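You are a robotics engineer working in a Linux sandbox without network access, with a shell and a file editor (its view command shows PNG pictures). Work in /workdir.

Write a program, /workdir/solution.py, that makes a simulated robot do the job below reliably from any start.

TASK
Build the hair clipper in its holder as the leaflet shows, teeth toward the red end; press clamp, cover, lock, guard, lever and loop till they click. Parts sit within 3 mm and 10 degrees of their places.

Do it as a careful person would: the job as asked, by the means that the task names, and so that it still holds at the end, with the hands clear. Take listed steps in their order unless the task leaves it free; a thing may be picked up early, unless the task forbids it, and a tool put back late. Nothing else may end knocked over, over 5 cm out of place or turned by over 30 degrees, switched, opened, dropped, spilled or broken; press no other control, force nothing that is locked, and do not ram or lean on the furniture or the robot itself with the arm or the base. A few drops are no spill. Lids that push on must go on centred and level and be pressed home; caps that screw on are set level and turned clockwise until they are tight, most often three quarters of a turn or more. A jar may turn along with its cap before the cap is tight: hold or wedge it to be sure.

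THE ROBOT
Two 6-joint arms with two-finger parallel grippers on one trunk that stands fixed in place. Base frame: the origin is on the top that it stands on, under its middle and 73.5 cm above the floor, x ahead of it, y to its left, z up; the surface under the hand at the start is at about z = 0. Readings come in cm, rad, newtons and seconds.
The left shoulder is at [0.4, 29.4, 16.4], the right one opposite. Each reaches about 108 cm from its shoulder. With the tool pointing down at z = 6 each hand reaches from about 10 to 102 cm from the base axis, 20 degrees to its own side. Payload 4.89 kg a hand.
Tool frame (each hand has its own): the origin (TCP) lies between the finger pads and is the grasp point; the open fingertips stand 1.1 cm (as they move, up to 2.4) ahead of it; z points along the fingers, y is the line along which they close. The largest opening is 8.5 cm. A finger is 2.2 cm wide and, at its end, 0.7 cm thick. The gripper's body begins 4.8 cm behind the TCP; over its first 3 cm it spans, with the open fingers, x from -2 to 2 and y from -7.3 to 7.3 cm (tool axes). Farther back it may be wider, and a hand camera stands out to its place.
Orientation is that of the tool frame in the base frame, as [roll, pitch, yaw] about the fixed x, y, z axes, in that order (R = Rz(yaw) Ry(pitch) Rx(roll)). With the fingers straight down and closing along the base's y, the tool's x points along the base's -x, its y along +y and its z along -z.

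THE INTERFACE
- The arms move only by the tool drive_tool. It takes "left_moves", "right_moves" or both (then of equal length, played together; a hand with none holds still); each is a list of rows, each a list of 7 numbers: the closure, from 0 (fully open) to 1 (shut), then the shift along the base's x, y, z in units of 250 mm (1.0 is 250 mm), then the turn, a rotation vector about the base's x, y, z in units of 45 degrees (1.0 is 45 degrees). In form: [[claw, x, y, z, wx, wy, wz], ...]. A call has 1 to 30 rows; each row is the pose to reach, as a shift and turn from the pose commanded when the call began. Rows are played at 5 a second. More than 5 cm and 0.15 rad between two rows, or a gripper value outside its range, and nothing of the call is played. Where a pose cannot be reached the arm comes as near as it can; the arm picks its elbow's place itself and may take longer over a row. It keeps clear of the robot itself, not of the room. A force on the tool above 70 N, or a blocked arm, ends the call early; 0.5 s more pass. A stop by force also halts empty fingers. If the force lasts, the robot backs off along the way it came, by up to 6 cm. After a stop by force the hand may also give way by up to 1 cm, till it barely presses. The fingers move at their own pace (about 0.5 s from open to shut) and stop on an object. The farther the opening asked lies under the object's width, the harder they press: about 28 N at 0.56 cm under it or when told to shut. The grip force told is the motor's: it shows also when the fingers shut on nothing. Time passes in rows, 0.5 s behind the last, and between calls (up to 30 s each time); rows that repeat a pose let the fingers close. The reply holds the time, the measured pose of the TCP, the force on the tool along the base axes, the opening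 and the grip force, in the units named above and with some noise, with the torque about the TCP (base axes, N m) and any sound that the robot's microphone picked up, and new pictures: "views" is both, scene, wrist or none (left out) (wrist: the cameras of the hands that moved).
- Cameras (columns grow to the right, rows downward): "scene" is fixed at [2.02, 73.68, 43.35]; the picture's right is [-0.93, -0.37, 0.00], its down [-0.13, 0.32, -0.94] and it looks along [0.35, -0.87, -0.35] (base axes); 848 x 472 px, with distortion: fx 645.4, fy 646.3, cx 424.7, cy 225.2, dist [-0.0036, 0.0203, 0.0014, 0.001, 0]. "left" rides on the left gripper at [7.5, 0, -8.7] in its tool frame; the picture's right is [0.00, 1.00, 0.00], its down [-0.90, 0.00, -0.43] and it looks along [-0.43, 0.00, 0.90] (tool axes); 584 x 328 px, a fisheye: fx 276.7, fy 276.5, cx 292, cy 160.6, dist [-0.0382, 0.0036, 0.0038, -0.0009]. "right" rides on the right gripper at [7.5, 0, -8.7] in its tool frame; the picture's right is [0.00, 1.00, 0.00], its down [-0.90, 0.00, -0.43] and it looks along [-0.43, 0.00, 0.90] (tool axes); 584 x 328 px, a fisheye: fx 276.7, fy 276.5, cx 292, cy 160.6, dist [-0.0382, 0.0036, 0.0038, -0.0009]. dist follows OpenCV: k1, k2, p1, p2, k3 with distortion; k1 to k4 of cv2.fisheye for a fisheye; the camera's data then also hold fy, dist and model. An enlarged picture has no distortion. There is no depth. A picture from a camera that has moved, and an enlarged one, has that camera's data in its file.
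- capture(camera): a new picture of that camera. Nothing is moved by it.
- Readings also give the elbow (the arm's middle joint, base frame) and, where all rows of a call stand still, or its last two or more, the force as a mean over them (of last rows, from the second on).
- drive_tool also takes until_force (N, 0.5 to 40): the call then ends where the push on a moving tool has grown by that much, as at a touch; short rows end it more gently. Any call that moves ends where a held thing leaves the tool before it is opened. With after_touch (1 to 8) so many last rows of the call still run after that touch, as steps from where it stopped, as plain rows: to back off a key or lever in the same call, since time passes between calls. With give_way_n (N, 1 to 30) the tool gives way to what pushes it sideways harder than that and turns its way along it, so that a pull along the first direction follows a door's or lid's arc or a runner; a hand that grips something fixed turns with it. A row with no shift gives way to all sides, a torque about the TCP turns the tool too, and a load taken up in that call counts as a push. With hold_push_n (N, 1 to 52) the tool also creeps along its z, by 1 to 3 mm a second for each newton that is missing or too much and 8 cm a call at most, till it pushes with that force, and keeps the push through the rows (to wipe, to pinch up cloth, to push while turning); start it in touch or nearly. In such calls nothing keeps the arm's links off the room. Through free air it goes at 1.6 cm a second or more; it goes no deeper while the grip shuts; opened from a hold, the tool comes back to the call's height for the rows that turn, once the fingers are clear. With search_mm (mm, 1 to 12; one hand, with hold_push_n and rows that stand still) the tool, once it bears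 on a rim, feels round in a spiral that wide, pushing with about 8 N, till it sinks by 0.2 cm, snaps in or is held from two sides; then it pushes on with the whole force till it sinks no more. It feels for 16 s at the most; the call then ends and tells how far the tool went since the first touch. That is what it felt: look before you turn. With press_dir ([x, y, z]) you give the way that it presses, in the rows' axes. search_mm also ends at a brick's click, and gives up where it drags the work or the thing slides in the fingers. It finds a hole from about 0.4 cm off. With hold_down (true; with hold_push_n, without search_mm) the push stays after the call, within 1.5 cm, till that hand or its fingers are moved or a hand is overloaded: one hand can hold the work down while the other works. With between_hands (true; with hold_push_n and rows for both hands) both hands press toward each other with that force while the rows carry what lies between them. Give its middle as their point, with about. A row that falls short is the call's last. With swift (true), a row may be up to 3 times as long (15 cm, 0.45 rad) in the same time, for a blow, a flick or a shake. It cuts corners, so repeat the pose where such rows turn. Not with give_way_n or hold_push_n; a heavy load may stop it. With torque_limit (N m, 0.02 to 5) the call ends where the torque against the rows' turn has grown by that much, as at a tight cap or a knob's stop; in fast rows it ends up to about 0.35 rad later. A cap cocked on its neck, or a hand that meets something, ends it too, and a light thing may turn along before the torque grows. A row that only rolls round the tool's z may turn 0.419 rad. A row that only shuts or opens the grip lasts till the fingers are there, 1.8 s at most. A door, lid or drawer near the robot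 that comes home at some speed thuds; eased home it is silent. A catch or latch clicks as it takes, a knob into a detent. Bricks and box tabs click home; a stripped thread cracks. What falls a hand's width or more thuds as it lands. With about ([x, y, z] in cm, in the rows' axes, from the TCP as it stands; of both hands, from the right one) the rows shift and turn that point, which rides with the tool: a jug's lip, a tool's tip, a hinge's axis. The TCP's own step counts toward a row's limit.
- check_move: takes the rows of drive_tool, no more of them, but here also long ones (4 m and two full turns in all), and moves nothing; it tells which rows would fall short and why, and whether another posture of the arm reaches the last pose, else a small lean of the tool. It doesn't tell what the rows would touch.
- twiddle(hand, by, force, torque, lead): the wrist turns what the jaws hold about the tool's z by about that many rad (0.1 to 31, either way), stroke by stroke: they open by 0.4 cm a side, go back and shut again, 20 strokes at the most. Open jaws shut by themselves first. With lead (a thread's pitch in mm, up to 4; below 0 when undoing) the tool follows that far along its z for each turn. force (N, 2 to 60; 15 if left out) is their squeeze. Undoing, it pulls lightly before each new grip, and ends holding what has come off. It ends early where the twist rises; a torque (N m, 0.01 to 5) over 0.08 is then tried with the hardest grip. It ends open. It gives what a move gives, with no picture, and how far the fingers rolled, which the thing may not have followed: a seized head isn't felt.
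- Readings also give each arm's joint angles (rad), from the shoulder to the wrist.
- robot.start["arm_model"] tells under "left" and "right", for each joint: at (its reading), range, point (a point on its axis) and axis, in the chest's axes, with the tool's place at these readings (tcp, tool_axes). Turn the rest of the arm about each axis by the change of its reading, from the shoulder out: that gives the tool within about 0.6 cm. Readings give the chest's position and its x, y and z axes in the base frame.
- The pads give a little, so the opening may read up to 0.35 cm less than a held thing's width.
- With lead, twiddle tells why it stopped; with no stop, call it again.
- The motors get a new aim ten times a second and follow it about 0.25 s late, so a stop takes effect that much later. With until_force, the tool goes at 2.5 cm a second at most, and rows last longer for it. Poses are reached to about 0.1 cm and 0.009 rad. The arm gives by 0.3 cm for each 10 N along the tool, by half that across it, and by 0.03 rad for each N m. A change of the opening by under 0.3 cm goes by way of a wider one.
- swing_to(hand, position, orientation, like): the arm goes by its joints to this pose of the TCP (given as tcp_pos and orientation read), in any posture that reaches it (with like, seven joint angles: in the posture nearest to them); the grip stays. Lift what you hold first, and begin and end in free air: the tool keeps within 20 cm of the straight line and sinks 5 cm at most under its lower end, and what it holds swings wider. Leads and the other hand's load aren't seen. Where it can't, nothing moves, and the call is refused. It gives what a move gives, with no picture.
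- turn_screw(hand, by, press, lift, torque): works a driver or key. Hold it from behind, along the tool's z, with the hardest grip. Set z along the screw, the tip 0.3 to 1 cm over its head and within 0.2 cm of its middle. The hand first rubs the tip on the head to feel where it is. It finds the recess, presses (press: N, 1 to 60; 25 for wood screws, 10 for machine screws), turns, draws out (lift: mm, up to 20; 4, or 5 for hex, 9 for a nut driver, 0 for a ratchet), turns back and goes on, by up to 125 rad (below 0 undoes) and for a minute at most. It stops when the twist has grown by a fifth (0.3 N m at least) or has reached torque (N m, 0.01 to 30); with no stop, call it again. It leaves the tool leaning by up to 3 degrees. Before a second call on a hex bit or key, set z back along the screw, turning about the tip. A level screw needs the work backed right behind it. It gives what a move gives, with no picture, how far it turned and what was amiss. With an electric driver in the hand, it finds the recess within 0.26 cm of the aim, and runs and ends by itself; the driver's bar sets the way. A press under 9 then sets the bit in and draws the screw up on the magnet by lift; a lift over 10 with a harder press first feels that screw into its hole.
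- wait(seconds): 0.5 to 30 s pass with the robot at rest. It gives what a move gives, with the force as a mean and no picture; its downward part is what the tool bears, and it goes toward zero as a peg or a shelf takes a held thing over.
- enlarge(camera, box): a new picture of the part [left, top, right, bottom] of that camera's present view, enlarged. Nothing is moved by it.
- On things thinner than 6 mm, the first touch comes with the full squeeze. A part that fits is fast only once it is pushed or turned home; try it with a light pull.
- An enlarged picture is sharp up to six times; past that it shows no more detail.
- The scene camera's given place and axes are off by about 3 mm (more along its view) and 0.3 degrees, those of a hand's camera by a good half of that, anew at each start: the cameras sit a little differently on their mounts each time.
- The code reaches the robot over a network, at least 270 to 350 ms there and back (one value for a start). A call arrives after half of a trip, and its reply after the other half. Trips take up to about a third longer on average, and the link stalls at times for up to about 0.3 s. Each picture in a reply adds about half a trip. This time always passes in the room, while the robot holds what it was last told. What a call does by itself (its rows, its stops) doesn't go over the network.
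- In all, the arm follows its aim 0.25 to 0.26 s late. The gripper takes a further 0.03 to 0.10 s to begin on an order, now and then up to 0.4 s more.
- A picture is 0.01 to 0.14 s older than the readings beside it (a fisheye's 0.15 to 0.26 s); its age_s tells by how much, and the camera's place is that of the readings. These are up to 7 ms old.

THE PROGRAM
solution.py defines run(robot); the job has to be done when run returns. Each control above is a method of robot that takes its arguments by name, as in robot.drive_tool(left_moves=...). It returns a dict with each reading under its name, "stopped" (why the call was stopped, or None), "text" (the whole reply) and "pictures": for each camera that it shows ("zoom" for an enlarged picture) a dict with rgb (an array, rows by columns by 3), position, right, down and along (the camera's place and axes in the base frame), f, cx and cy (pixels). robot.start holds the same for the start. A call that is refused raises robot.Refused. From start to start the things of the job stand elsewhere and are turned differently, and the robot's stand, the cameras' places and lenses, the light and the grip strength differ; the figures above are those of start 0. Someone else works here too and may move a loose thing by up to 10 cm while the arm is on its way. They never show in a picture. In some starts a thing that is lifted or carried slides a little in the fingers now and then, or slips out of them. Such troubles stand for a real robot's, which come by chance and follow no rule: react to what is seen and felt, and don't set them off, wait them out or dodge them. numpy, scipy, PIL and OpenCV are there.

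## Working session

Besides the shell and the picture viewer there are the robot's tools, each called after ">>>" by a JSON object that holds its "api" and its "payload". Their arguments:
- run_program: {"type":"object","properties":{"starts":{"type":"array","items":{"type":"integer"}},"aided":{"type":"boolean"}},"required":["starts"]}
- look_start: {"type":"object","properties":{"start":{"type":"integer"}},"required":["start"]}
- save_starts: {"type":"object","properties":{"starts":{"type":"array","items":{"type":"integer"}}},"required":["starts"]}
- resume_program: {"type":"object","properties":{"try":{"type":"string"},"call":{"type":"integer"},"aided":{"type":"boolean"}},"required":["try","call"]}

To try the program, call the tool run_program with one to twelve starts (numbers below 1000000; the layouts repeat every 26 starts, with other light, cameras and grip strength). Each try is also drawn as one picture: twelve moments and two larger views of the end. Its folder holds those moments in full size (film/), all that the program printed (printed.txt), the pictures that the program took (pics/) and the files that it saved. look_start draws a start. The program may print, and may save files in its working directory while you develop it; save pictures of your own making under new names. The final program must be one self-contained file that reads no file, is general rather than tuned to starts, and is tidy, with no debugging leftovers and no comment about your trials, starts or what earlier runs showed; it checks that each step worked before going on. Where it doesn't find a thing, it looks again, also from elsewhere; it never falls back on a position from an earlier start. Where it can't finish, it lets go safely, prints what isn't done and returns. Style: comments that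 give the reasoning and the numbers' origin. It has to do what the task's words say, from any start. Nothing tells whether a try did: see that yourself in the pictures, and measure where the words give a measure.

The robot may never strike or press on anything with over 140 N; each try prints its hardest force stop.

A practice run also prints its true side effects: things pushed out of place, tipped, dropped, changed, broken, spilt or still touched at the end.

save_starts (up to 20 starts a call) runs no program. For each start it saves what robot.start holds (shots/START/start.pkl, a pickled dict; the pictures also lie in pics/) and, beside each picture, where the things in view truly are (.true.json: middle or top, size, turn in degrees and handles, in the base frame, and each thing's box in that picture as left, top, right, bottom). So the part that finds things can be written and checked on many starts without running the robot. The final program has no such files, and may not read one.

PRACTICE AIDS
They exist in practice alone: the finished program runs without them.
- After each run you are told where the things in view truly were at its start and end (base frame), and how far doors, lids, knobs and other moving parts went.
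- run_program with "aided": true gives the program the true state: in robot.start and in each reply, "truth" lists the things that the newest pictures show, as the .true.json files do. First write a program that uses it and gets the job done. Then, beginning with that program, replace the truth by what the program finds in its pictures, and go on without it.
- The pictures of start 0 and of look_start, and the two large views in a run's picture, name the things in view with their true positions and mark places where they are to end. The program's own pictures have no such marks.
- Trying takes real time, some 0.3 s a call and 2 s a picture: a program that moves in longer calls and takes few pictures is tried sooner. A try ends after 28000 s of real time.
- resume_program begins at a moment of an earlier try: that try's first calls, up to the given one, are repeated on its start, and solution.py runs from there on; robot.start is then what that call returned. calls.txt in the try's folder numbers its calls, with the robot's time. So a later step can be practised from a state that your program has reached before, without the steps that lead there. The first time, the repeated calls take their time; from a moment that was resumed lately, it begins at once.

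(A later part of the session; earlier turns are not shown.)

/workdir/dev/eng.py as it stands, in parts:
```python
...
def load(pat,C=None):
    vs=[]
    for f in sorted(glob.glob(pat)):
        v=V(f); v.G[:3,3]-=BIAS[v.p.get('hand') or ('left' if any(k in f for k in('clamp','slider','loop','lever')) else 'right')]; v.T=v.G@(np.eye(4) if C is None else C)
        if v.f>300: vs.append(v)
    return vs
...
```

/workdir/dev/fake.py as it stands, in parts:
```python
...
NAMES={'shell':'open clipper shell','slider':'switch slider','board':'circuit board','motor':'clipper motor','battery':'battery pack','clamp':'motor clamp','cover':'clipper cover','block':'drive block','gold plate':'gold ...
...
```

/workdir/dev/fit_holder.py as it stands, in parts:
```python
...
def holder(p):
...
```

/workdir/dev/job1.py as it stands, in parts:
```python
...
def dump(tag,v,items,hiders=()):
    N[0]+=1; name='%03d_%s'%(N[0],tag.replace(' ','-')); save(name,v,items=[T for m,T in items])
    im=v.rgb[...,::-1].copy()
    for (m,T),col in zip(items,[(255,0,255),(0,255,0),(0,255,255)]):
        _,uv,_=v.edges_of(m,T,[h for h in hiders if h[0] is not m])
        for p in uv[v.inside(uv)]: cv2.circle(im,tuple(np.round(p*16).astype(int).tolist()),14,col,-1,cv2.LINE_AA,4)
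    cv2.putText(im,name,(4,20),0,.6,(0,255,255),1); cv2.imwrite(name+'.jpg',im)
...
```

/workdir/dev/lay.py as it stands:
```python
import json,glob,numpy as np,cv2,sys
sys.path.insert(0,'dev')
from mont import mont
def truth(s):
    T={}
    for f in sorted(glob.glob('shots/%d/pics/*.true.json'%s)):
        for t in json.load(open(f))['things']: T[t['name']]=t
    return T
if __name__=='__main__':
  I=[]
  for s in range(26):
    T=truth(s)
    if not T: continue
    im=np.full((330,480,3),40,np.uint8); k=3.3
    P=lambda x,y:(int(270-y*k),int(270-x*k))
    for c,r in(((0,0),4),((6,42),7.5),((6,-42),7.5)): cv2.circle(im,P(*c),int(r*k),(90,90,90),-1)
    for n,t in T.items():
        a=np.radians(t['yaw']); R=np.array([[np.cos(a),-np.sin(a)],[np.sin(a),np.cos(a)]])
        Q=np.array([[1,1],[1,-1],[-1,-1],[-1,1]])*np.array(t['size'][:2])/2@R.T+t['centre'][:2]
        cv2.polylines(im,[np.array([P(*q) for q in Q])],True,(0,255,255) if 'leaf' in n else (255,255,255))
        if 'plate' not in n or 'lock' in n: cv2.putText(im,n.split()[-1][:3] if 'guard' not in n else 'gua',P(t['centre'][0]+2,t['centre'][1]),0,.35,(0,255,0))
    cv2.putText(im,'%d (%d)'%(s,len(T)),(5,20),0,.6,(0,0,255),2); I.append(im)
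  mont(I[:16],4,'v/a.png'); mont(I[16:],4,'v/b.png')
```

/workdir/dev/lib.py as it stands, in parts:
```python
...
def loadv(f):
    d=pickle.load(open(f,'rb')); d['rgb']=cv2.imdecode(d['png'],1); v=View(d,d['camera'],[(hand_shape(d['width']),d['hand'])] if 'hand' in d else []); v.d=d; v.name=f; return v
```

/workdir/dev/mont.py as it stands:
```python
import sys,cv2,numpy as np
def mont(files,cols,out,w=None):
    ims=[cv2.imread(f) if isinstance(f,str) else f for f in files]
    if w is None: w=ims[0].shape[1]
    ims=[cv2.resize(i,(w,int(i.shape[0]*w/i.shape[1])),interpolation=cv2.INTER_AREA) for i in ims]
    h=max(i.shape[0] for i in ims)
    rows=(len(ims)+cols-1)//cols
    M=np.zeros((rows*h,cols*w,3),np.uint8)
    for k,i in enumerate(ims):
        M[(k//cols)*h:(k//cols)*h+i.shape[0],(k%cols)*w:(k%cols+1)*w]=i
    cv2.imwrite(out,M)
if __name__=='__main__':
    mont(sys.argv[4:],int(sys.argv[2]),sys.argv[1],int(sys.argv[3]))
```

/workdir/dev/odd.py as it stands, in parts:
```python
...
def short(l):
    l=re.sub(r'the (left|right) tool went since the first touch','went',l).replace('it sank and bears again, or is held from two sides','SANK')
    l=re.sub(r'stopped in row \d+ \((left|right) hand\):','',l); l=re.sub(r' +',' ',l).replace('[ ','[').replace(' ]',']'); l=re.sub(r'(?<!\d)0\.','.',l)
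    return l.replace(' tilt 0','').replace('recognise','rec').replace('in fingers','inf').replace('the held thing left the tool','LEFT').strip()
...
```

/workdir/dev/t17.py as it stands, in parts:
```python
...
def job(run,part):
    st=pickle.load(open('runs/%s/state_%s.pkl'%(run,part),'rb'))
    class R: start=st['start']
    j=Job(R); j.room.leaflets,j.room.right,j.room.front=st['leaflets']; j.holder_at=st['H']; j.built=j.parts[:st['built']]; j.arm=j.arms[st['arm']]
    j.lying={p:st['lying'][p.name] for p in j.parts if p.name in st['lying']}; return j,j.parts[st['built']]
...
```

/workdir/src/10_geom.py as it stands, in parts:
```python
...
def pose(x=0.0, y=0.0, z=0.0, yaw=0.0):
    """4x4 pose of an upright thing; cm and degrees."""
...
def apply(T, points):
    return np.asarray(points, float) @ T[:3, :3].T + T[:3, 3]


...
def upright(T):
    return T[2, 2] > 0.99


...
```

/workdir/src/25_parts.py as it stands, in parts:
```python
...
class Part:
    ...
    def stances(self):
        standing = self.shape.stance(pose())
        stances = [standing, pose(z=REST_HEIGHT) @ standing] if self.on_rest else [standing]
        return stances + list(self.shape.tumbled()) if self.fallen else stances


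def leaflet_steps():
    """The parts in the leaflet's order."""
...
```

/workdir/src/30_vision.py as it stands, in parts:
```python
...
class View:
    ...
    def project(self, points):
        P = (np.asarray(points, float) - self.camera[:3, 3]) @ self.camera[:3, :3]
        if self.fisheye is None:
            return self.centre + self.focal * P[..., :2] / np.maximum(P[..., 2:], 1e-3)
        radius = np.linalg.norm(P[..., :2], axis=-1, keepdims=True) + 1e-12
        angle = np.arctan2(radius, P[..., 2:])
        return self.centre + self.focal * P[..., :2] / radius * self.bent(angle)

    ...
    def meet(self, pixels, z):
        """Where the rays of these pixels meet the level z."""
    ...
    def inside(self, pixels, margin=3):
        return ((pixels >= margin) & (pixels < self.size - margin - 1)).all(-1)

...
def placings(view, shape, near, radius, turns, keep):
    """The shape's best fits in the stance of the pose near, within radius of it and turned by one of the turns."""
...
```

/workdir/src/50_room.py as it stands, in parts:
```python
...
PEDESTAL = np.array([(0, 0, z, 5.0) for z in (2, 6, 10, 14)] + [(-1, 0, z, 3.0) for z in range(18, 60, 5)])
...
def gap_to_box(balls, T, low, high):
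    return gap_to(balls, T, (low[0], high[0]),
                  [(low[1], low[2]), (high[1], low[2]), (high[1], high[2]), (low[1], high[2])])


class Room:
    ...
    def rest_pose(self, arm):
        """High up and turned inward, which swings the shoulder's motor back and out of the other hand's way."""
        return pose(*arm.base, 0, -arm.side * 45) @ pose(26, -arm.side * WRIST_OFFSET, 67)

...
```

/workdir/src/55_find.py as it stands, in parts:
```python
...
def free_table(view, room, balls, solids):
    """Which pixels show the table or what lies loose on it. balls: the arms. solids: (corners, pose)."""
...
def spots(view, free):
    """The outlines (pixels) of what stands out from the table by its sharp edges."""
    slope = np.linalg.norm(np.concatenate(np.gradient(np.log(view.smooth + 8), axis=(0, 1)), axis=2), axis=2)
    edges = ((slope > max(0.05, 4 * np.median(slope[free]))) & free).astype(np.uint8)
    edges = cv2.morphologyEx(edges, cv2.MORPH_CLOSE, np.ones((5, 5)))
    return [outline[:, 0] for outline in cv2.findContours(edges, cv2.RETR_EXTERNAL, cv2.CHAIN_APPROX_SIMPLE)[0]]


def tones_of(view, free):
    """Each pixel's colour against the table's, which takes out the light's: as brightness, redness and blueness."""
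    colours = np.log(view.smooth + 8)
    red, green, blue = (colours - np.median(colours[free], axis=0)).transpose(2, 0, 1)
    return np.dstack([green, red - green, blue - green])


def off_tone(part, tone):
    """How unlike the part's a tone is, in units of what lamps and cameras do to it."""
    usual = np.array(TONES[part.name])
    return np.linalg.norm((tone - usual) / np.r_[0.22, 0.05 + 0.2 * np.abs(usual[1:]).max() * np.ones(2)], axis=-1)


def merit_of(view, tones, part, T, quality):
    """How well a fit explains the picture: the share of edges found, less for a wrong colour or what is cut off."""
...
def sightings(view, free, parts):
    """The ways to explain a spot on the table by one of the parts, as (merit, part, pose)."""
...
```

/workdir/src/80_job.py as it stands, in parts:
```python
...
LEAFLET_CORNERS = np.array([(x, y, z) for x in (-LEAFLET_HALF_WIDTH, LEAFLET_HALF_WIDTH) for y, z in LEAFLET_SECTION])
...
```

View /workdir/v/a.png

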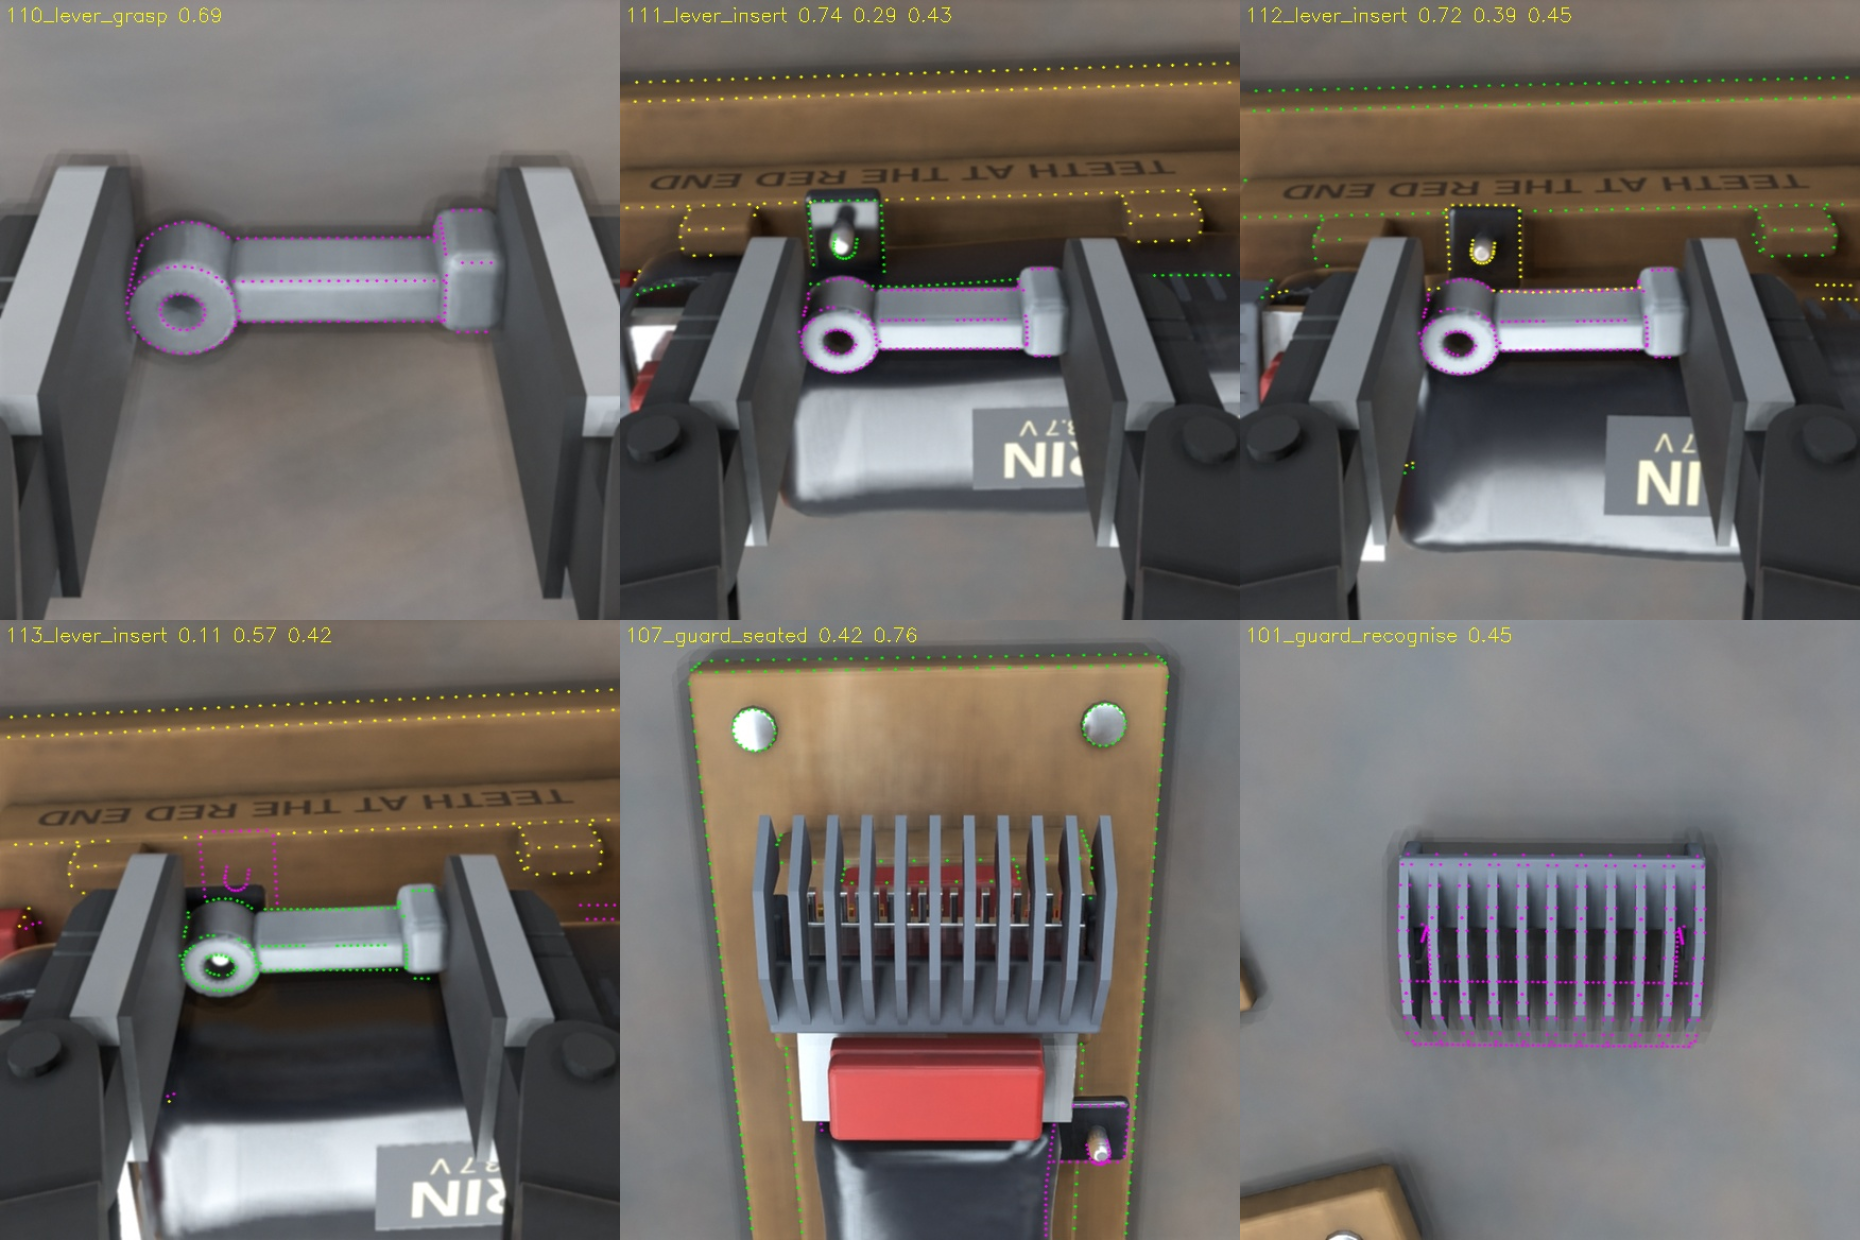

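```bash
cd /workdir && for d in runs/017_* runs/018_* runs/019_* runs/023_*; do echo "# $d"; sed -n '/^== lever/,/^== loop/p' $d/log.txt | grep -E "grasp|lower|went|snap" | sed 's/the \(left\|right\) tool went since the first touch/went/; s/it sank and bears again, or is held from two sides/SANK/; s/stopped in row [0-9]* (\(left\|right\) hand)://; s/  */ /g' | cut -c1-120 | head -7; done
```

```text
# runs/017_start1
 grasp ('right', False, 0, 0) w 4.0 [ 0.022 0.011 -0.048 -0.001 0. 0.002]
 [693 365] went: [-0.03, -0.14, -0.73] heard: snap SANK [-0.8, -0.1, 1.2] 4.0
 lower True off [ 0.02 -0.02 -0.05] F [-2.14 -0.3 6.14] w 4.0
# runs/017_start2
# runs/017_start3
 grasp ('right', False, 0, 0) w 3.98 [-0.036 0.048 -0.022 0. -0.004 -0.001]
 [657 342] heard: snap TOUCH [-0.6, -0.2, 0.3] 3.98
 lower True off [0.03 0.09 0.07] F [-0.6 -0.2 0.3] w 3.98
# runs/017_start4
 grasp ('left', False, 0, 0) w 4.0 [ 0.045 0.071 -0.042 0.004 -0.002 -0.001]
 [678 358] went: [-0.03, -0.02, -0.73] heard: snap SANK [-0.1, 0.1, 1.2] 4.0
 lower True off [-0.06 -0.1 0.04] F [-0.97 -0.27 4.3 ] w 4.0
# runs/018_start1
# runs/019_start10
# runs/019_start11
# runs/019_start12
# runs/019_start13
 grasp ('left', False, 0, 0) w 3.99 [ 0.013 -0.016 0.03 -0.004 0. 0.004]
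 [618 339] heard: snap TOUCH [-0.8, 0.0, -0.2] 3.99
 lower True off [-0.05 -0.02 -0.05] F [-0.8 0. -0.2] w 3.99
# runs/019_start14
 grasp ('left', False, 0, 0) w 4.0 [-0.022 0.027 -0.134 -0.003 0.004 0.007]
 [762 385] heard: snap TOUCH [0.1, -0.2, 0.5] 4.0
 lower True off [ 0. -0.01 0.06] F [ 0.1 -0.2 0.5] w 4.0
# runs/019_start15
 grasp ('right', False, 0, 0) w 3.99 [-0.021 0.024 0.098 -0. -0.004 0.004]
 [675 362] heard: snap TOUCH [-0.8, 0.6, 1.0] 3.99
 lower True off [-0.01 -0.05 0.09] F [-0.8 0.6 1. ] w 3.99
# runs/019_start16
 grasp ('left', False, 0, 0) w 4.0 [ 0.031 -0.01 -0.032 -0. -0.004 0.001]
 [696 377] heard: snap TOUCH [-0.4, -1.5, -0.3] 4.0
 lower True off [-0.04 -0.09 0.01] F [-0.4 -1.5 -0.3] w 4.0
# runs/019_start5
# runs/019_start6
# runs/019_start7
# runs/019_start8
 grasp ('left', False, 0, 0) w 4.01 [ 0.001 -0.072 -0.057 -0.005 -0.002 0.004]
 [874 449] heard: snap TOUCH [-1.2, -0.5, -0.4] 4.01
 lower True off [ 0.11 -0.05 0.02] F [-1.2 -0.5 -0.4] w 4.01
# runs/019_start9
 grasp ('left', False, 180, 0) w 4.0 [-0.023 -0.027 -0.001 0.002 -0.004 0.004]
 [654 343] heard: snap TOUCH [-0.2, 0.7, 0.3] 4.0
 lower True off [-0.03 -0.07 0.06] F [-0.2 0.7 0.3] w 4.0
# runs/023_start17
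 grasp ('right', False, 0, 0) w 3.99 [ 0.019 -0.014 -0.003 0.002 -0.005 -0.007] 141
 [954 422] went: [-0.46, 0.14, -1.07] SANK [0.1, 0.4, 3.2] 3.99
 lower False off [-0.25 -0.36 -0.06] F [-2.4 -1.3 12.3] w 3.99
 [990 435] went: [-0.2, 0.01, -0.61] [-2.5, -2.2, 9.2] 3.99
 lower False off [-0.04 -0.17 -0.42] F [-3.8 -3.1 15.5] w 3.99
 [994 438] heard: snap [-0.6, 0.5, -2.1] 3.99
 lower False off [ 0.04 0.01 -0. ] F [-0.5 -0.1 -0.6] w 3.99
# runs/023_start18
 grasp ('left', False, 0, 0) w 5.22 False False
 grasp ('right', False, 0, 0) w 4.02 [-0.001 0.009 0.027 -0.004 0.002 -0.009] 176
 [693 336] heard: snap TOUCH [-0.3, 0.2, 0.3] 4.02
 lower True off [0.01 0.01 0.06] F [-0.3 0.2 0.3] w 4.02
# runs/023_start19
 grasp ('left', False, 0, 0) w 4.02 [-0.038 -0.019 -0.053 0.002 -0.001 0.004] 151
 [872 431] heard: snap TOUCH [0.3, -0.3, 0.3] 4.02
 lower True off [0.06 0.09 0.05] F [ 0.3 -0.3 0.3] w 4.02
# runs/023_start20
 grasp ('left', False, 0, 0) w 4.0 [-0.007 -0.002 0.017 -0.002 -0.005 -0.004] 155
 [726 367] heard: snap TOUCH [1.1, 0.1, 0.4] 4.0
 lower True off [-0.06 -0.06 0.07] F [1.1 0.1 0.4] w 4.0
```

```bash
cd /workdir && head -8 runs/023_start17/log.txt | cut -c1-250; cat dev/lib.py dev/t17.py dev/t26.py dev/t23.py; python3 dev/mont.py v/a.png 4 480 runs/023_start17/0{02,03,04,05,11,12,13,14}_-_sight.jpg runs/023_start17/0{41_motor_recognise,42_motor_sight,51_motor_recognise,61_motor_recognise}.jpg
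```

```text
  mount right [ 0.037  0.04   0.114  0.96   2.048 -3.308] holder [34.999  5.493 -0.003] -90.01531517603672
  mount left [0.136 0.232 0.029 2.195 0.529 1.573] holder [35.     5.498 -0.009] -90.03992105451479
  survey [([61.0, 71.9], -90), ([60.7, 6.2], -89)] [([61.1, 6.4], -89.0)] right -54.25 missing []
== shell t 145 call 37 cpu 58
  recognise True q [0.77 0.33 0.26] at [42.3, 32.4, 1.7] err [ 0. -0.] -0 tilt 0 est 0
  grasp ('left', False, 0, 0) w 5.73 False False
  recognise False q [0.19 0.19 0.18] truth [45.4, 37.1, 1.7] yaw -105.0 tilt 0
  search at [45.4, 37.1, 1.7] err [-0.   0.1] 0 tilt 0 est 0
import glob,pickle,json,sys,time,os
sys.path.insert(0,'/workdir/dev')
from mont import mont
for _f in sorted(glob.glob('/workdir/src/*.py')): exec(compile(open(_f).read(),_f,'exec'))
np.set_printoptions(precision=3,suppress=True,linewidth=200)
def draw(v,items,scale=1,hiders=(),col=(255,0,255),im=None):
    if im is None: im=cv2.resize(v.rgb[...,::-1],None,fx=scale,fy=scale,interpolation=cv2.INTER_CUBIC)
    for m,T in items:
        _,uv,_=v.edges_of(m,T,hiders)
        for p in uv[v.inside(uv)]: cv2.circle(im,tuple(np.round(((p+.5)*scale-.5)*16).astype(int).tolist()),14,col,-1,cv2.LINE_AA,4)
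    return im
def label(im,t,y=20):
    cv2.putText(im,t,(4,y),0,.6,(0,0,0),4); cv2.putText(im,t,(4,y),0,.6,(0,255,255),1); return im
def loadv(f):
    d=pickle.load(open(f,'rb')); d['rgb']=cv2.imdecode(d['png'],1); v=View(d,d['camera'],[(hand_shape(d['width']),d['hand'])] if 'hand' in d else []); v.d=d; v.name=f; return v
from fake import *
def job(run,part):
    st=pickle.load(open('runs/%s/state_%s.pkl'%(run,part),'rb'))
    class R: start=st['start']
    j=Job(R); j.room.leaflets,j.room.right,j.room.front=st['leaflets']; j.holder_at=st['H']; j.built=j.parts[:st['built']]; j.arm=j.arms[st['arm']]
    j.lying={p:st['lying'][p.name] for p in j.parts if p.name in st['lying']}; return j,j.parts[st['built']]
if __name__=='__main__':
  for run,name in(('019_start11','guard'),('019_start8','loop'),('019_start5','steel-plate'),('019_start12','lock')):
    j,p=job(run,name); T=j.lying[p]; v=loadv(sorted(glob.glob('runs/%s/0*_sight.pkl'%run))[7]); r=v.d['truth'].get('ribbed rest')
    print(run,T[:3,3].round(1),round(yaw_of(T)),'bases',[a.base for a in j.arms],'leaf',[(L[:2,3].round(),round(yaw_of(L))) for L in j.room.leaflets],'rest',r and(r['centre'],r['yaw']))
    out=[]
    for h in holds_of(p,j.arms):
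        s=[j.room.clearance(h.arm,h.hand(T)@pose(z=z),h.width+1.2) for z in(0,5,10)]; out.append((round(min(s),1),h.key,np.round(s,1).tolist()))
    for o in sorted(out,key=lambda o:-o[0])[:3]+[o for o in out if not o[1][1] and not o[1][3]]: print('   ',o[1:])
from t17 import *
for run,name in(('019_start11','guard'),('019_start8','loop'),('019_start5','steel-plate'),('019_start12','lock'),('019_start13','shell'),('019_start13','battery')):
    j,p=job(run,name); j.holds=holds_of(p,j.arms); t=time.time()
    try: h=j.choose(p); print(run,name,j.lying[p][:2,3].round(1),h.key,h.cost,round(h.trouble_at(j.lying[p],j.room,j.boxes_around(p),j.seat_of(p)),1),'%.2fs'%(time.time()-t))
    except Failed as e: print(run,name,e)
# tumbled parts: which hold, and how is it set down?
j,p=job('019_start13','battery')
for p in j.parts[1:]:
  for S in p.shape.tumbled():
    out=[]
    for yaw in(0,50,100,200,290):
        j.lying[p]=pose(24,-2,0,yaw)@S; j.holds=holds_of(p,j.arms); j.lying={p:j.lying[p]}
        try: h=j.choose(p); out.append('%s%d/%.0f'%('x'*h.crosswise,h.key[3],h.cost+h.trouble_at(j.lying[p],j.room,j.boxes_around(p),j.seat_of(p))))
        except Failed: out.append('-')
    print(p.name,inv(S)[:3,2].round(1),out)
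# offline: seated() and in_fingers() on saved views
from t17 import *
import t12,collections,re
if 'f' in sys.argv[1]:
  n=0;t0=time.time()
  for p,R,I,T,tr in t12.pairs('01[79]_start*'):
    class A: pose=I.d['hand']
    class H: held=inv(R.d['hand'])@T; part=p; imprint=imprint(R,p.shape,T)
    class J: arm=A; hold=H
    h=H.held; r=Job.in_fingers(J,I); c=pose(*apply(h,p.shape.middle)); u=untwist(inv(c)@H.held@inv(h)@c); n+=1
    if not r or np.abs(u).max()>.06 or np.abs(tr).max()>.17: print(I.name[5:],r,u.round(2),'true',tr.round(1))
  print(n,time.time()-t0)
if 's' in sys.argv[1]:
  res=collections.defaultdict(list); _fit=fit; qs=[]
  import lib
  def spy(v,s,*a,**k):
    r=_fit(v,s,*a,**k); qs.append((s,r[1])); return r
  lib.fit=spy
  for f in sorted(glob.glob('runs/01[79]_start*/*_seated.pkl')):
    run,name=re.search(r'runs/(.*)/\d+_(.*)_seated',f).groups(); j,p=job(run,name)
    if p.clicks: continue
    j.shell_in_holder=pickle.load(open('runs/%s/state_%s.pkl'%(run,name),'rb'))['S']
    v=loadv(f); j.site_view=lambda *a:v; qs.clear(); r=j.seated(p); q=[x for s,x in qs if s is p.shape][(name=='shell'):]
    t=v.d['truth'].get(NAMES[p.name]); res[name].append((q[0],max(q[1:])-q[0]))
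    if not r or t['tilt']>4 or max(q[1:])>q[0]+.05: print(f,r,np.round(q,2),t['tilt'])
  for n,r in res.items(): r=np.array(r); print(n,len(r),'q min',r[:,0].min().round(2),'gain',np.sort(r[:,1])[-4:].round(2))
```

View /workdir/v/a.png

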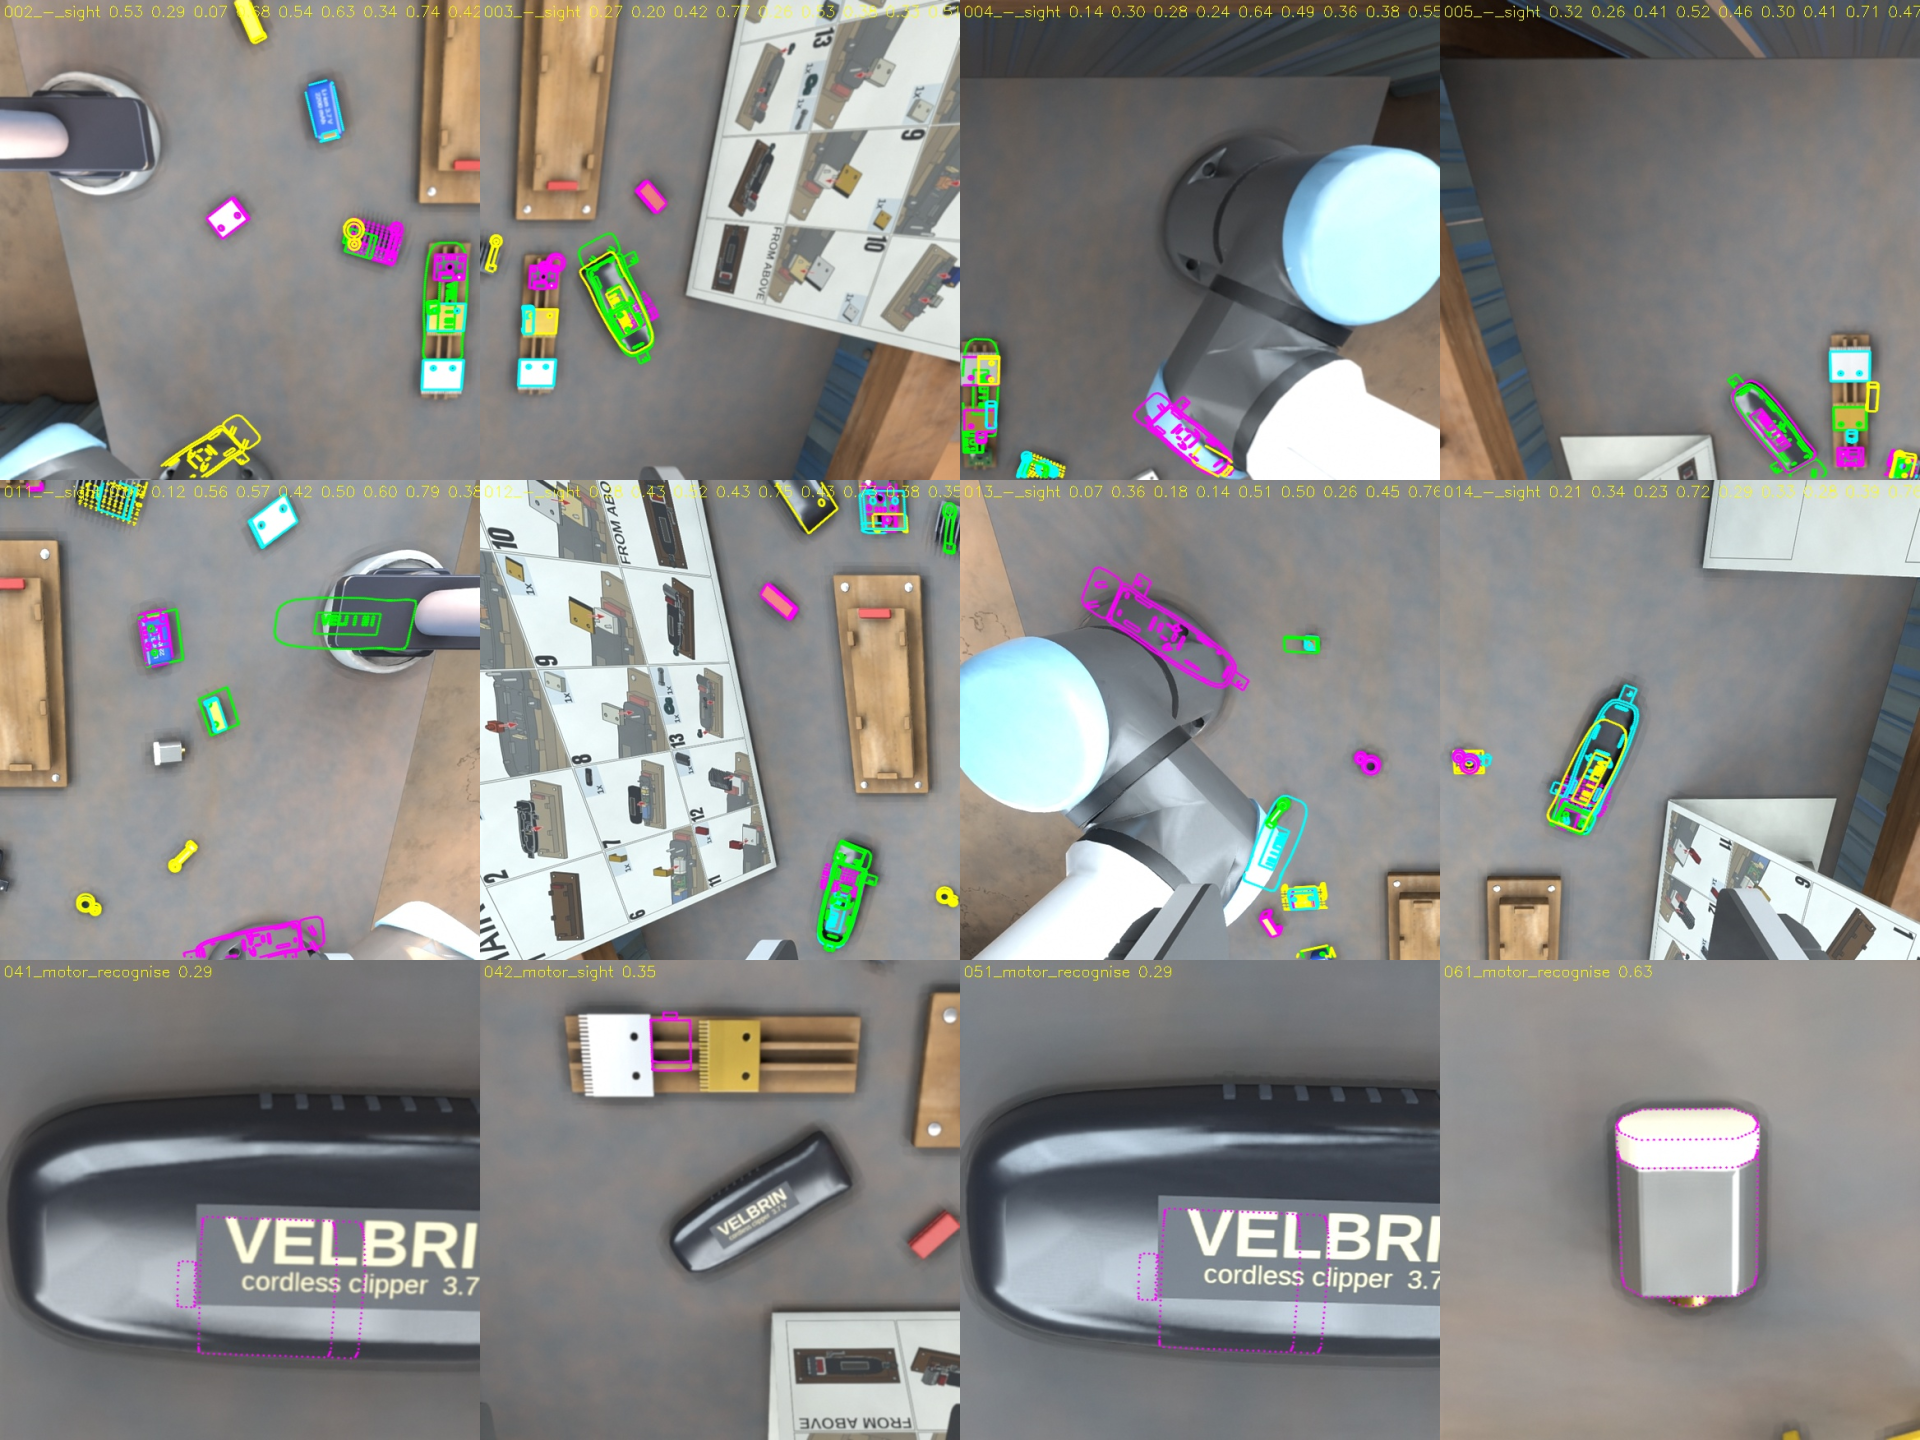

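```bash
cd /workdir && cat dev/fake.py; ls dev/t*.py; cat > dev/t29.py <<'E'
# survey offline on saved sight views: merits of true and false sightings
from t17 import *
import re
def free_of(j,v):
    arm=j.arms[v.d['arm']=='right']; other=j.arms[v.d['arm']!='right']
    balls=np.vstack([arm.balls(v.d['hand'],8.5)[6:],other.balls(j.room.rest_pose(other),8.5)[6:],PEDESTAL])
    solids=[(LEAFLET_CORNERS,T) for T in j.room.leaflets]+[(j.holder.hull,j.holder_at)]
    return free_table(v,j.room,balls,solids)
if __name__=='__main__':
  run=sys.argv[1]; j,_=job(run,'shell'); P={p.name:p for p in j.parts}; p=P[sys.argv[2]]
  truth=loadv(sorted(glob.glob('runs/%s/*_calibrate.pkl'%run))[-1]).d['truth']; t=truth[NAMES[p.name]]; print(t)
  for f in sorted(glob.glob('runs/%s/*_-_sight.pkl'%run)):
    v=loadv(f); free=free_of(j,v); tones=tones_of(v,free); px=v.project(np.array(t['centre']))
    if v.inside(px):
        c,r=px.astype(int); print(f,px.round(),'free',free[r,c],'tone',tones[r-8:r+9,c-8:c+9].mean((0,1)),off_tone(p,tones[r-8:r+9,c-8:c+9].mean((0,1))))
        for o in spots(v,free):
            m,s,_=cv2.minAreaRect(v.meet(o,.8)[:,:2].astype(np.float32))
            if np.hypot(*(np.array(m)-t['centre'][:2]))<3: print('   spot',np.round(m,1),np.round(s,1))
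    for m,q,T in sorted(sightings(v,free,[p,P['cover']]),key=lambda s:-s[0])[:4]: print('      ',q.name,round(m,2),T[:2,3].round(1))
E
PYTHONPATH=dev python3 dev/t29.py 023_start17 motor
```

```text
from lib import *
from lay import truth
class Fake:
    def __init__(s,n=0): s.start=pickle.load(open('/workdir/shots/%d/start.pkl'%n,'rb'))
NAMES={'shell':'open clipper shell','slider':'switch slider','board':'circuit board','motor':'clipper motor','battery':'battery pack','clamp':'motor clamp','cover':'clipper cover','block':'drive block','gold plate':'gold comb plate','steel plate':'steel comb plate','lock':'plate lock','guard':'grey guard comb','lever':'taper lever','loop':'hanging loop'}
def tp(t,part): return pose(*t['centre'][:2],t['foot_top_z'][0],t['yaw'])@pose(-part.shape.middle[0],-part.shape.middle[1])
dev/t1.py
dev/t10.py
dev/t11.py
dev/t12.py
dev/t13.py
dev/t14.py
dev/t15.py
dev/t16.py
dev/t17.py
dev/t18.py
dev/t19.py
dev/t2.py
dev/t20.py
dev/t21.py
dev/t22.py
dev/t23.py
dev/t24.py
dev/t25.py
dev/t26.py
dev/t27.py
dev/t28.py
dev/t3.py
dev/t4.py
dev/t5.py
dev/t6.py
dev/t7.py
dev/t8.py
dev/t9.py
dev/tab.pyTraceback (most recent call last):
  File "/workdir/dev/t29.py", line 2, in <module>
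    from t17 import *
  File "/workdir/dev/t17.py", line 1, in <module>
    from fake import *
  File "/workdir/dev/fake.py", line 1, in <module>
    from lib import *
  File "/workdir/dev/lib.py", line 3, in <module>
    from mont import mont
  File "/workdir/dev/mont.py", line 1, in <module>
    import sys,cv2,numpy as np
ModuleNotFoundError: No module named 'cv2'
```

```bash
cd /workdir && echo $PYTHONPATH; python3 dev/t29.py 023_start17 motor
```

```text
{'name': 'clipper motor', 'centre': [19.5, 13.2, 0.9], 'size': [3.2, 2.4, 1.8], 'yaw': -175.0, 'tilt': 0, 'foot_top_z': [0.0, 1.8]}
       motor 0.35 [11.3 -7. ]
       motor 0.34 [10.4 -7.7]
       motor 0.33 [ 24.5 -10.1]
       motor 0.32 [ 24.5 -10.1]
       motor 0.52 [ 44.6 -18.5]
       cover 0.36 [ 43.4 -15.8]
       cover 0.3 [ 43.3 -16.7]
       motor 0.29 [ 43.2 -15.2]
       motor 0.31 [ 33.2 -23.6]
       motor 0.28 [ 32.9 -25. ]
       motor 0.24 [27.5 -9.8]
       motor 0.22 [26.5 -9.5]
       cover 0.46 [ 43.6 -15.7]
       motor 0.33 [ 32.9 -25.1]
       motor 0.31 [ 33.2 -24.9]
       motor 0.31 [27.5 -9.8]
runs/023_start17/011_-_sight.pkl [208. 332.] free True tone [ 0.263 -0.036  0.004] 0.2015435581313821
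   spot [17.1 14.3] [0. 0.]
   spot [19.6 13.1] [5.3 4.4]
       motor 0.43 [19.9 13.3]
       motor 0.43 [19.9 13.3]
       motor 0.41 [11.6 -7.2]
       motor 0.37 [10.7 -7.8]
       cover 0.38 [43.5 32.7]
       motor 0.34 [ 29.9 -11.5]
       motor 0.32 [ 30.  -11.3]
       cover 0.31 [44.4 35.2]
runs/023_start17/013_-_sight.pkl [419. 511.] free True tone [ 0.375 -0.021  0.003] 0.6799713634869536
   spot [22.3 14.1] [0.3 0. ]
   spot [19.3 14. ] [5.1 4.7]
       motor 0.51 [19.5 13.4]
       motor 0.34 [19.9 14.1]
       motor 0.19 [10.9 36.4]
       motor 0.19 [15.5 20.3]
       cover 0.21 [41.6 29.8]
       cover 0.19 [42.9 33.1]
       motor 0.15 [39.1 25.5]
       motor 0.13 [39.7 25.8]
```

```bash
cd /workdir && ls -d runs/*/ | wc -l; for d in runs/*/; do n=$(ls $d*_-_sight.pkl 2>/dev/null | wc -l); s=$(ls $d/state_shell.pkl 2>/dev/null | wc -l); [ $n -gt 0 ] && echo -n "$(basename $d):$n:$s "; done; cat dev/t16.py dev/t15.py | head -50
```

```text
49
017_start1:8:1 017_start2:8:1 017_start3:8:1 017_start4:8:1 019_start10:8:1 019_start11:8:1 019_start12:8:1 019_start13:8:1 019_start14:8:1 019_start15:8:1 019_start16:8:1 019_start5:8:1 019_start6:8:1 019_start7:8:1 019_start8:8:1 019_start9:8:1 023_start17:8:1 023_start18:8:1 023_start19:8:1 023_start20:8:1 from fake import *
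P={p.name.replace(' ','-'):p for p in leaflet_steps()}
v=loadv('runs/019_start13/074_guard_recognise.pkl'); p=P['guard']; T0=tp(v.d['truth'][NAMES['guard']],p); hid=[(hand_shape(v.d['width']),v.d['hand'])]
for T,q in placings(v,p.shape,pose(.4,-.3)@T0,2,np.arange(0,360,4.),hid,5): print(untwist(inv(T0)@T).round(2),round(q,2))
print(fit(v,p.shape,T0,[.3,.3,0,0,0,.1],hid)[1])
ims=[]
for f in sorted(glob.glob('runs/01[79]_start*/*_battery_recognise.pkl'))[::3]+['runs/019_start6/039_battery_recognise.pkl']:
    v=loadv(f); p=P['battery']; T0=tp(v.d['truth'][NAMES['battery']],p); c=v.project(apply(T0,p.shape.middle)); r=int(v.scale(T0[:3,3])*3.2); k=300/(2*r)
    ims.append(cv2.warpAffine(cv2.resize(v.rgb[...,::-1],None,fx=k,fy=k),np.c_[np.eye(2),-(c-r)*k],(300,300)))
mont(ims,8,'v/a.png')
for f in sorted(glob.glob('runs/01[79]_start*/*_battery_recognise.pkl')):
    v=loadv(f); t=v.d['truth'][NAMES['battery']]; T0=tp(t,p)
    if t['tilt']>2: continue
    c,_=log_colours(v,np.array([apply(T0,[(s*x,y,1.92) for x in(1.95,2.1,2.25) for y in(-.4,0,.4)]) for s in(1,-1)])); print((c[...,0]-c[...,2]).mean(1).round(2),end=' ')
from fake import *
import re,collections,multiprocessing as mp
P={p.name.replace(' ','-'):p for p in leaflet_steps()}
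def one(f):
    p=P[f.split('/')[-1].split('_')[1]]; v=loadv(f); t=v.d['truth'].get(NAMES[p.name])
    if t is None or t['tilt']>2: return None
    T0=tp(t,p); T0[2,3]=REST_HEIGHT*(T0[2,3]>1); hid=[(hand_shape(v.d['width']),v.d['hand'])]
    if not v.inside(v.project(apply(T0,p.shape.hull))).all(): 
        c=v.meet(v.size/2,T0[2,3]+p.shape.middle[2]); 
        if v.inside(v.project(apply(T0,p.shape.hull))).any(): return None
        T,q=place_of(v,p.shape,pose(*(c[:2]-p.shape.middle[:2]),T0[2,3]),2,np.arange(0,360,4.),hid); return p.name,f,'absent',q
    t0=time.time(); T,q=place_of(v,p.shape,pose(.4,-.3)@T0,2,np.arange(0,360,4.),hid); t0=time.time()-t0
    own=pose(*p.shape.middle[:2]); F,qf=place_of(v,p.shape,T0@own@pose(yaw=180)@inv(own),.5,[-4,0,4],hid)
    e=inv(T0)[:3,:3]@(apply(T,p.shape.middle)-apply(T0,p.shape.middle))
    return p.name,f,'ok',q,qf,*e[:2],wrap(yaw_of(T)-yaw_of(T0),360/p.fold),t0
if __name__=='__main__':
  fs=sorted(glob.glob('runs/%s/[0-9]*_%s_recognise.pkl'%(sys.argv[1],sys.argv[2] if len(sys.argv)>2 else '*')))
  R=collections.defaultdict(list)
  for r in mp.Pool(2).map(one,fs):
    if r is None: continue
    if r[2]=='absent': print(r[1][5:],'absent q %.2f'%r[3]); continue
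    R[r[0]].append(r[3:])
    if max(abs(r[5]),abs(r[6]))>.2 or abs(r[7])>3 or r[3]<.5: print(r[1][5:],np.round(r[3:],2))
  for n,r in R.items():
    r=np.array(r); print(n.ljust(12),len(r),'q min %.2f med %.2f'%(r[:,0].min(),np.median(r[:,0])),'flip margin min %.2f med %.2f'%((r[:,0]-r[:,1]).min(),np.median(r[:,0]-r[:,1])),'err',r[:,2:4].mean(0).round(2),r[:,2:4].std(0).round(2),'t %.1f'%r[:,5].mean())
```

```bash
cd /workdir && cat > dev/t30.py <<'E'
# all saved surveys: dump sightings with spot info
from t29 import *
import multiprocessing as mp
def sightings2(view, free, parts):
    tones, found = tones_of(view, free), []
    scale = view.scale(view.meet(view.size / 2, 0))
    marked = [(cv2.minAreaRect(view.meet(outline, 0.8)[:, :2].astype(np.float32)),
               np.nonzero(cv2.fillPoly(np.zeros(free.shape, np.uint8), [outline], 1))) for outline in spots(view, free)]
    for part, stance in [(part, stance) for part in parts for stance in part.stances()]:
        width, length = np.sort(np.ptp(apply(stance, part.shape.hull)[:, :2], axis=0))
        blurred = cv2.blur(tones, (1 + int(0.6 * width * scale),) * 2)
        turns = np.arange(0, 360 / part.fold if upright(stance) else 360, 4 if length > 6 else 9)
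        for (middle, sides, _), (rows, columns) in marked:
            off = off_tone(part, blurred[rows, columns])
            if min(sides) < 0.7 * width or max(sides) < 0.7 * length or off.min() > 3:
                continue
            near, radius = middle, abs(max(sides) - length) / 2 + 0.5
            crowded= radius > 2.3 + length / 4
            if crowded:
                near, radius = view.meet([columns[off.argmin()], rows[off.argmin()]], 1)[:2], length / 2 + 0.5
            found += [(merit_of(view, tones, part, T, quality), part.name, T, crowded, quality, max(sides)-length)
                      for T, quality in placings(view, part.shape, pose(*near) @ stance, radius, turns, 2)]
    return found
def one(run):
    j,_=job(run,'shell'); truth=loadv(sorted(glob.glob('runs/%s/*_calibrate.pkl'%run))[-1]).d['truth']; out=[]
    for f in sorted(glob.glob('runs/%s/*_-_sight.pkl'%run)):
        v=loadv(f); out+=sightings2(v,free_of(j,v),j.parts)
    return run,(out,truth)
if __name__=='__main__':
    runs=sorted({f.split('/')[1] for f in glob.glob('runs/0[12]*/002_-_sight.pkl')})
    pickle.dump(dict(mp.Pool(2).map(one,runs)),open('dev/sightings.pkl','wb'))
E
time python3 dev/t30.py
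```

```text
real	9m27.571s
user	16m20.585s
sys	0m3.447s
```

```bash
cd /workdir && cat > dev/t31.py <<'E'
from fake import *
S=pickle.load(open('dev/sightings.pkl','rb')); P={p.name:p for p in leaflet_steps()}
rows={}
for run,(found,truth) in S.items():
    for n,p in P.items():
        t=truth.get(NAMES[n])
        if not t: continue
        tr=[f for f in found if f[1]==n and np.linalg.norm((apply(f[2],p.shape.middle)-t['centre'])[:2])<1.5]
        fa=[f for f in found if f[1]==n and np.linalg.norm((apply(f[2],p.shape.middle)-t['centre'])[:2])>=1.5]
        b=max(tr,key=lambda f:f[0],default=(0,0,0,0)); 
        rows.setdefault(n,[]).append((b[0],b[3],max([f[0] for f in fa if not f[3]],default=0),max([f[0] for f in fa if f[3]],default=0)))
for n,r in rows.items():
    r=np.array(r,float); print(n.ljust(12),'true min',np.sort(r[:,0])[:3].round(2),'med %.2f'%np.median(r[:,0]),'crowded %d'%r[:,1].sum(),'false alone',np.sort(r[:,2])[-2:].round(2),'false crowded',np.sort(r[:,3])[-2:].round(2))
def share(found,k,two):
    lying={}
    def within(T,p,U,o): return gap_to_box(np.r_[apply(T,p.shape.middle),0][None],U,o.low-[0,0,3],o.high+[0,0,3])<.3
    for m,n,T in sorted([(f[0]*(k if f[3] else 1),f[1],f[2]) for f in found],key=lambda f:-f[0]):
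        p=P[n]
        if m>.25 and p not in lying and not any(within(T,p,U,o) or two and within(U,o,T,p) for o,U in lying.items()): lying[p]=T
    return lying
for k,two in((1,0),(.8,0),(.8,1),(.7,1),(.7,0)):
    bad=[]
    for run,(found,truth) in S.items():
        L=share(found,k,two)
        for n,p in P.items():
            t=truth.get(NAMES[n])
            if t and (p not in L or np.linalg.norm((apply(L[p],p.shape.middle)-t['centre'])[:2])>1.5): bad.append((run[4:],n,p in L))
    print(k,two,bad)
E
python3 dev/t31.py
```

```text
shell        true min [0.41 0.48 0.52] med 0.62 crowded 0 false alone [0.25 0.26] false crowded [0.   0.09]
slider       true min [0.42 0.43 0.44] med 0.55 crowded 2 false alone [0.26 0.27] false crowded [0.33 0.36]
board        true min [0.42 0.44 0.46] med 0.55 crowded 18 false alone [0.21 0.24] false crowded [0.23 0.25]
motor        true min [0.37 0.43 0.45] med 0.55 crowded 5 false alone [0.45 0.46] false crowded [0.52 0.6 ]
battery      true min [0.36 0.44 0.44] med 0.56 crowded 2 false alone [0.14 0.23] false crowded [0.13 0.14]
clamp        true min [0.48 0.55 0.56] med 0.68 crowded 0 false alone [0.21 0.22] false crowded [0.54 0.59]
cover        true min [0.35 0.37 0.38] med 0.49 crowded 1 false alone [0.38 0.44] false crowded [0.16 0.21]
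block        true min [0.62 0.64 0.64] med 0.71 crowded 1 false alone [0.36 0.41] false crowded [0.5  0.51]
gold plate   true min [0.6  0.63 0.63] med 0.71 crowded 20 false alone [0.29 0.3 ] false crowded [0.32 0.4 ]
steel plate  true min [0.57 0.59 0.63] med 0.74 crowded 19 false alone [0.43 0.43] false crowded [0.37 0.37]
lock         true min [0.45 0.46 0.46] med 0.60 crowded 0 false alone [0.53 0.56] false crowded [0.21 0.29]
guard        true min [0.37 0.38 0.42] med 0.52 crowded 0 false alone [0.31 0.33] false crowded [0.27 0.31]
lever        true min [0.56 0.58 0.6 ] med 0.65 crowded 0 false alone [0.36 0.36] false crowded [0.41 0.46]
loop         true min [0.52 0.58 0.6 ] med 0.67 crowded 3 false alone [0.21 0.25] false crowded [0.18 0.19]
1 0 [('start17', 'motor', True)]
0.8 0 []
0.8 1 []
0.7 1 [('start10', 'cover', False)]
0.7 0 [('start10', 'cover', False)]
```

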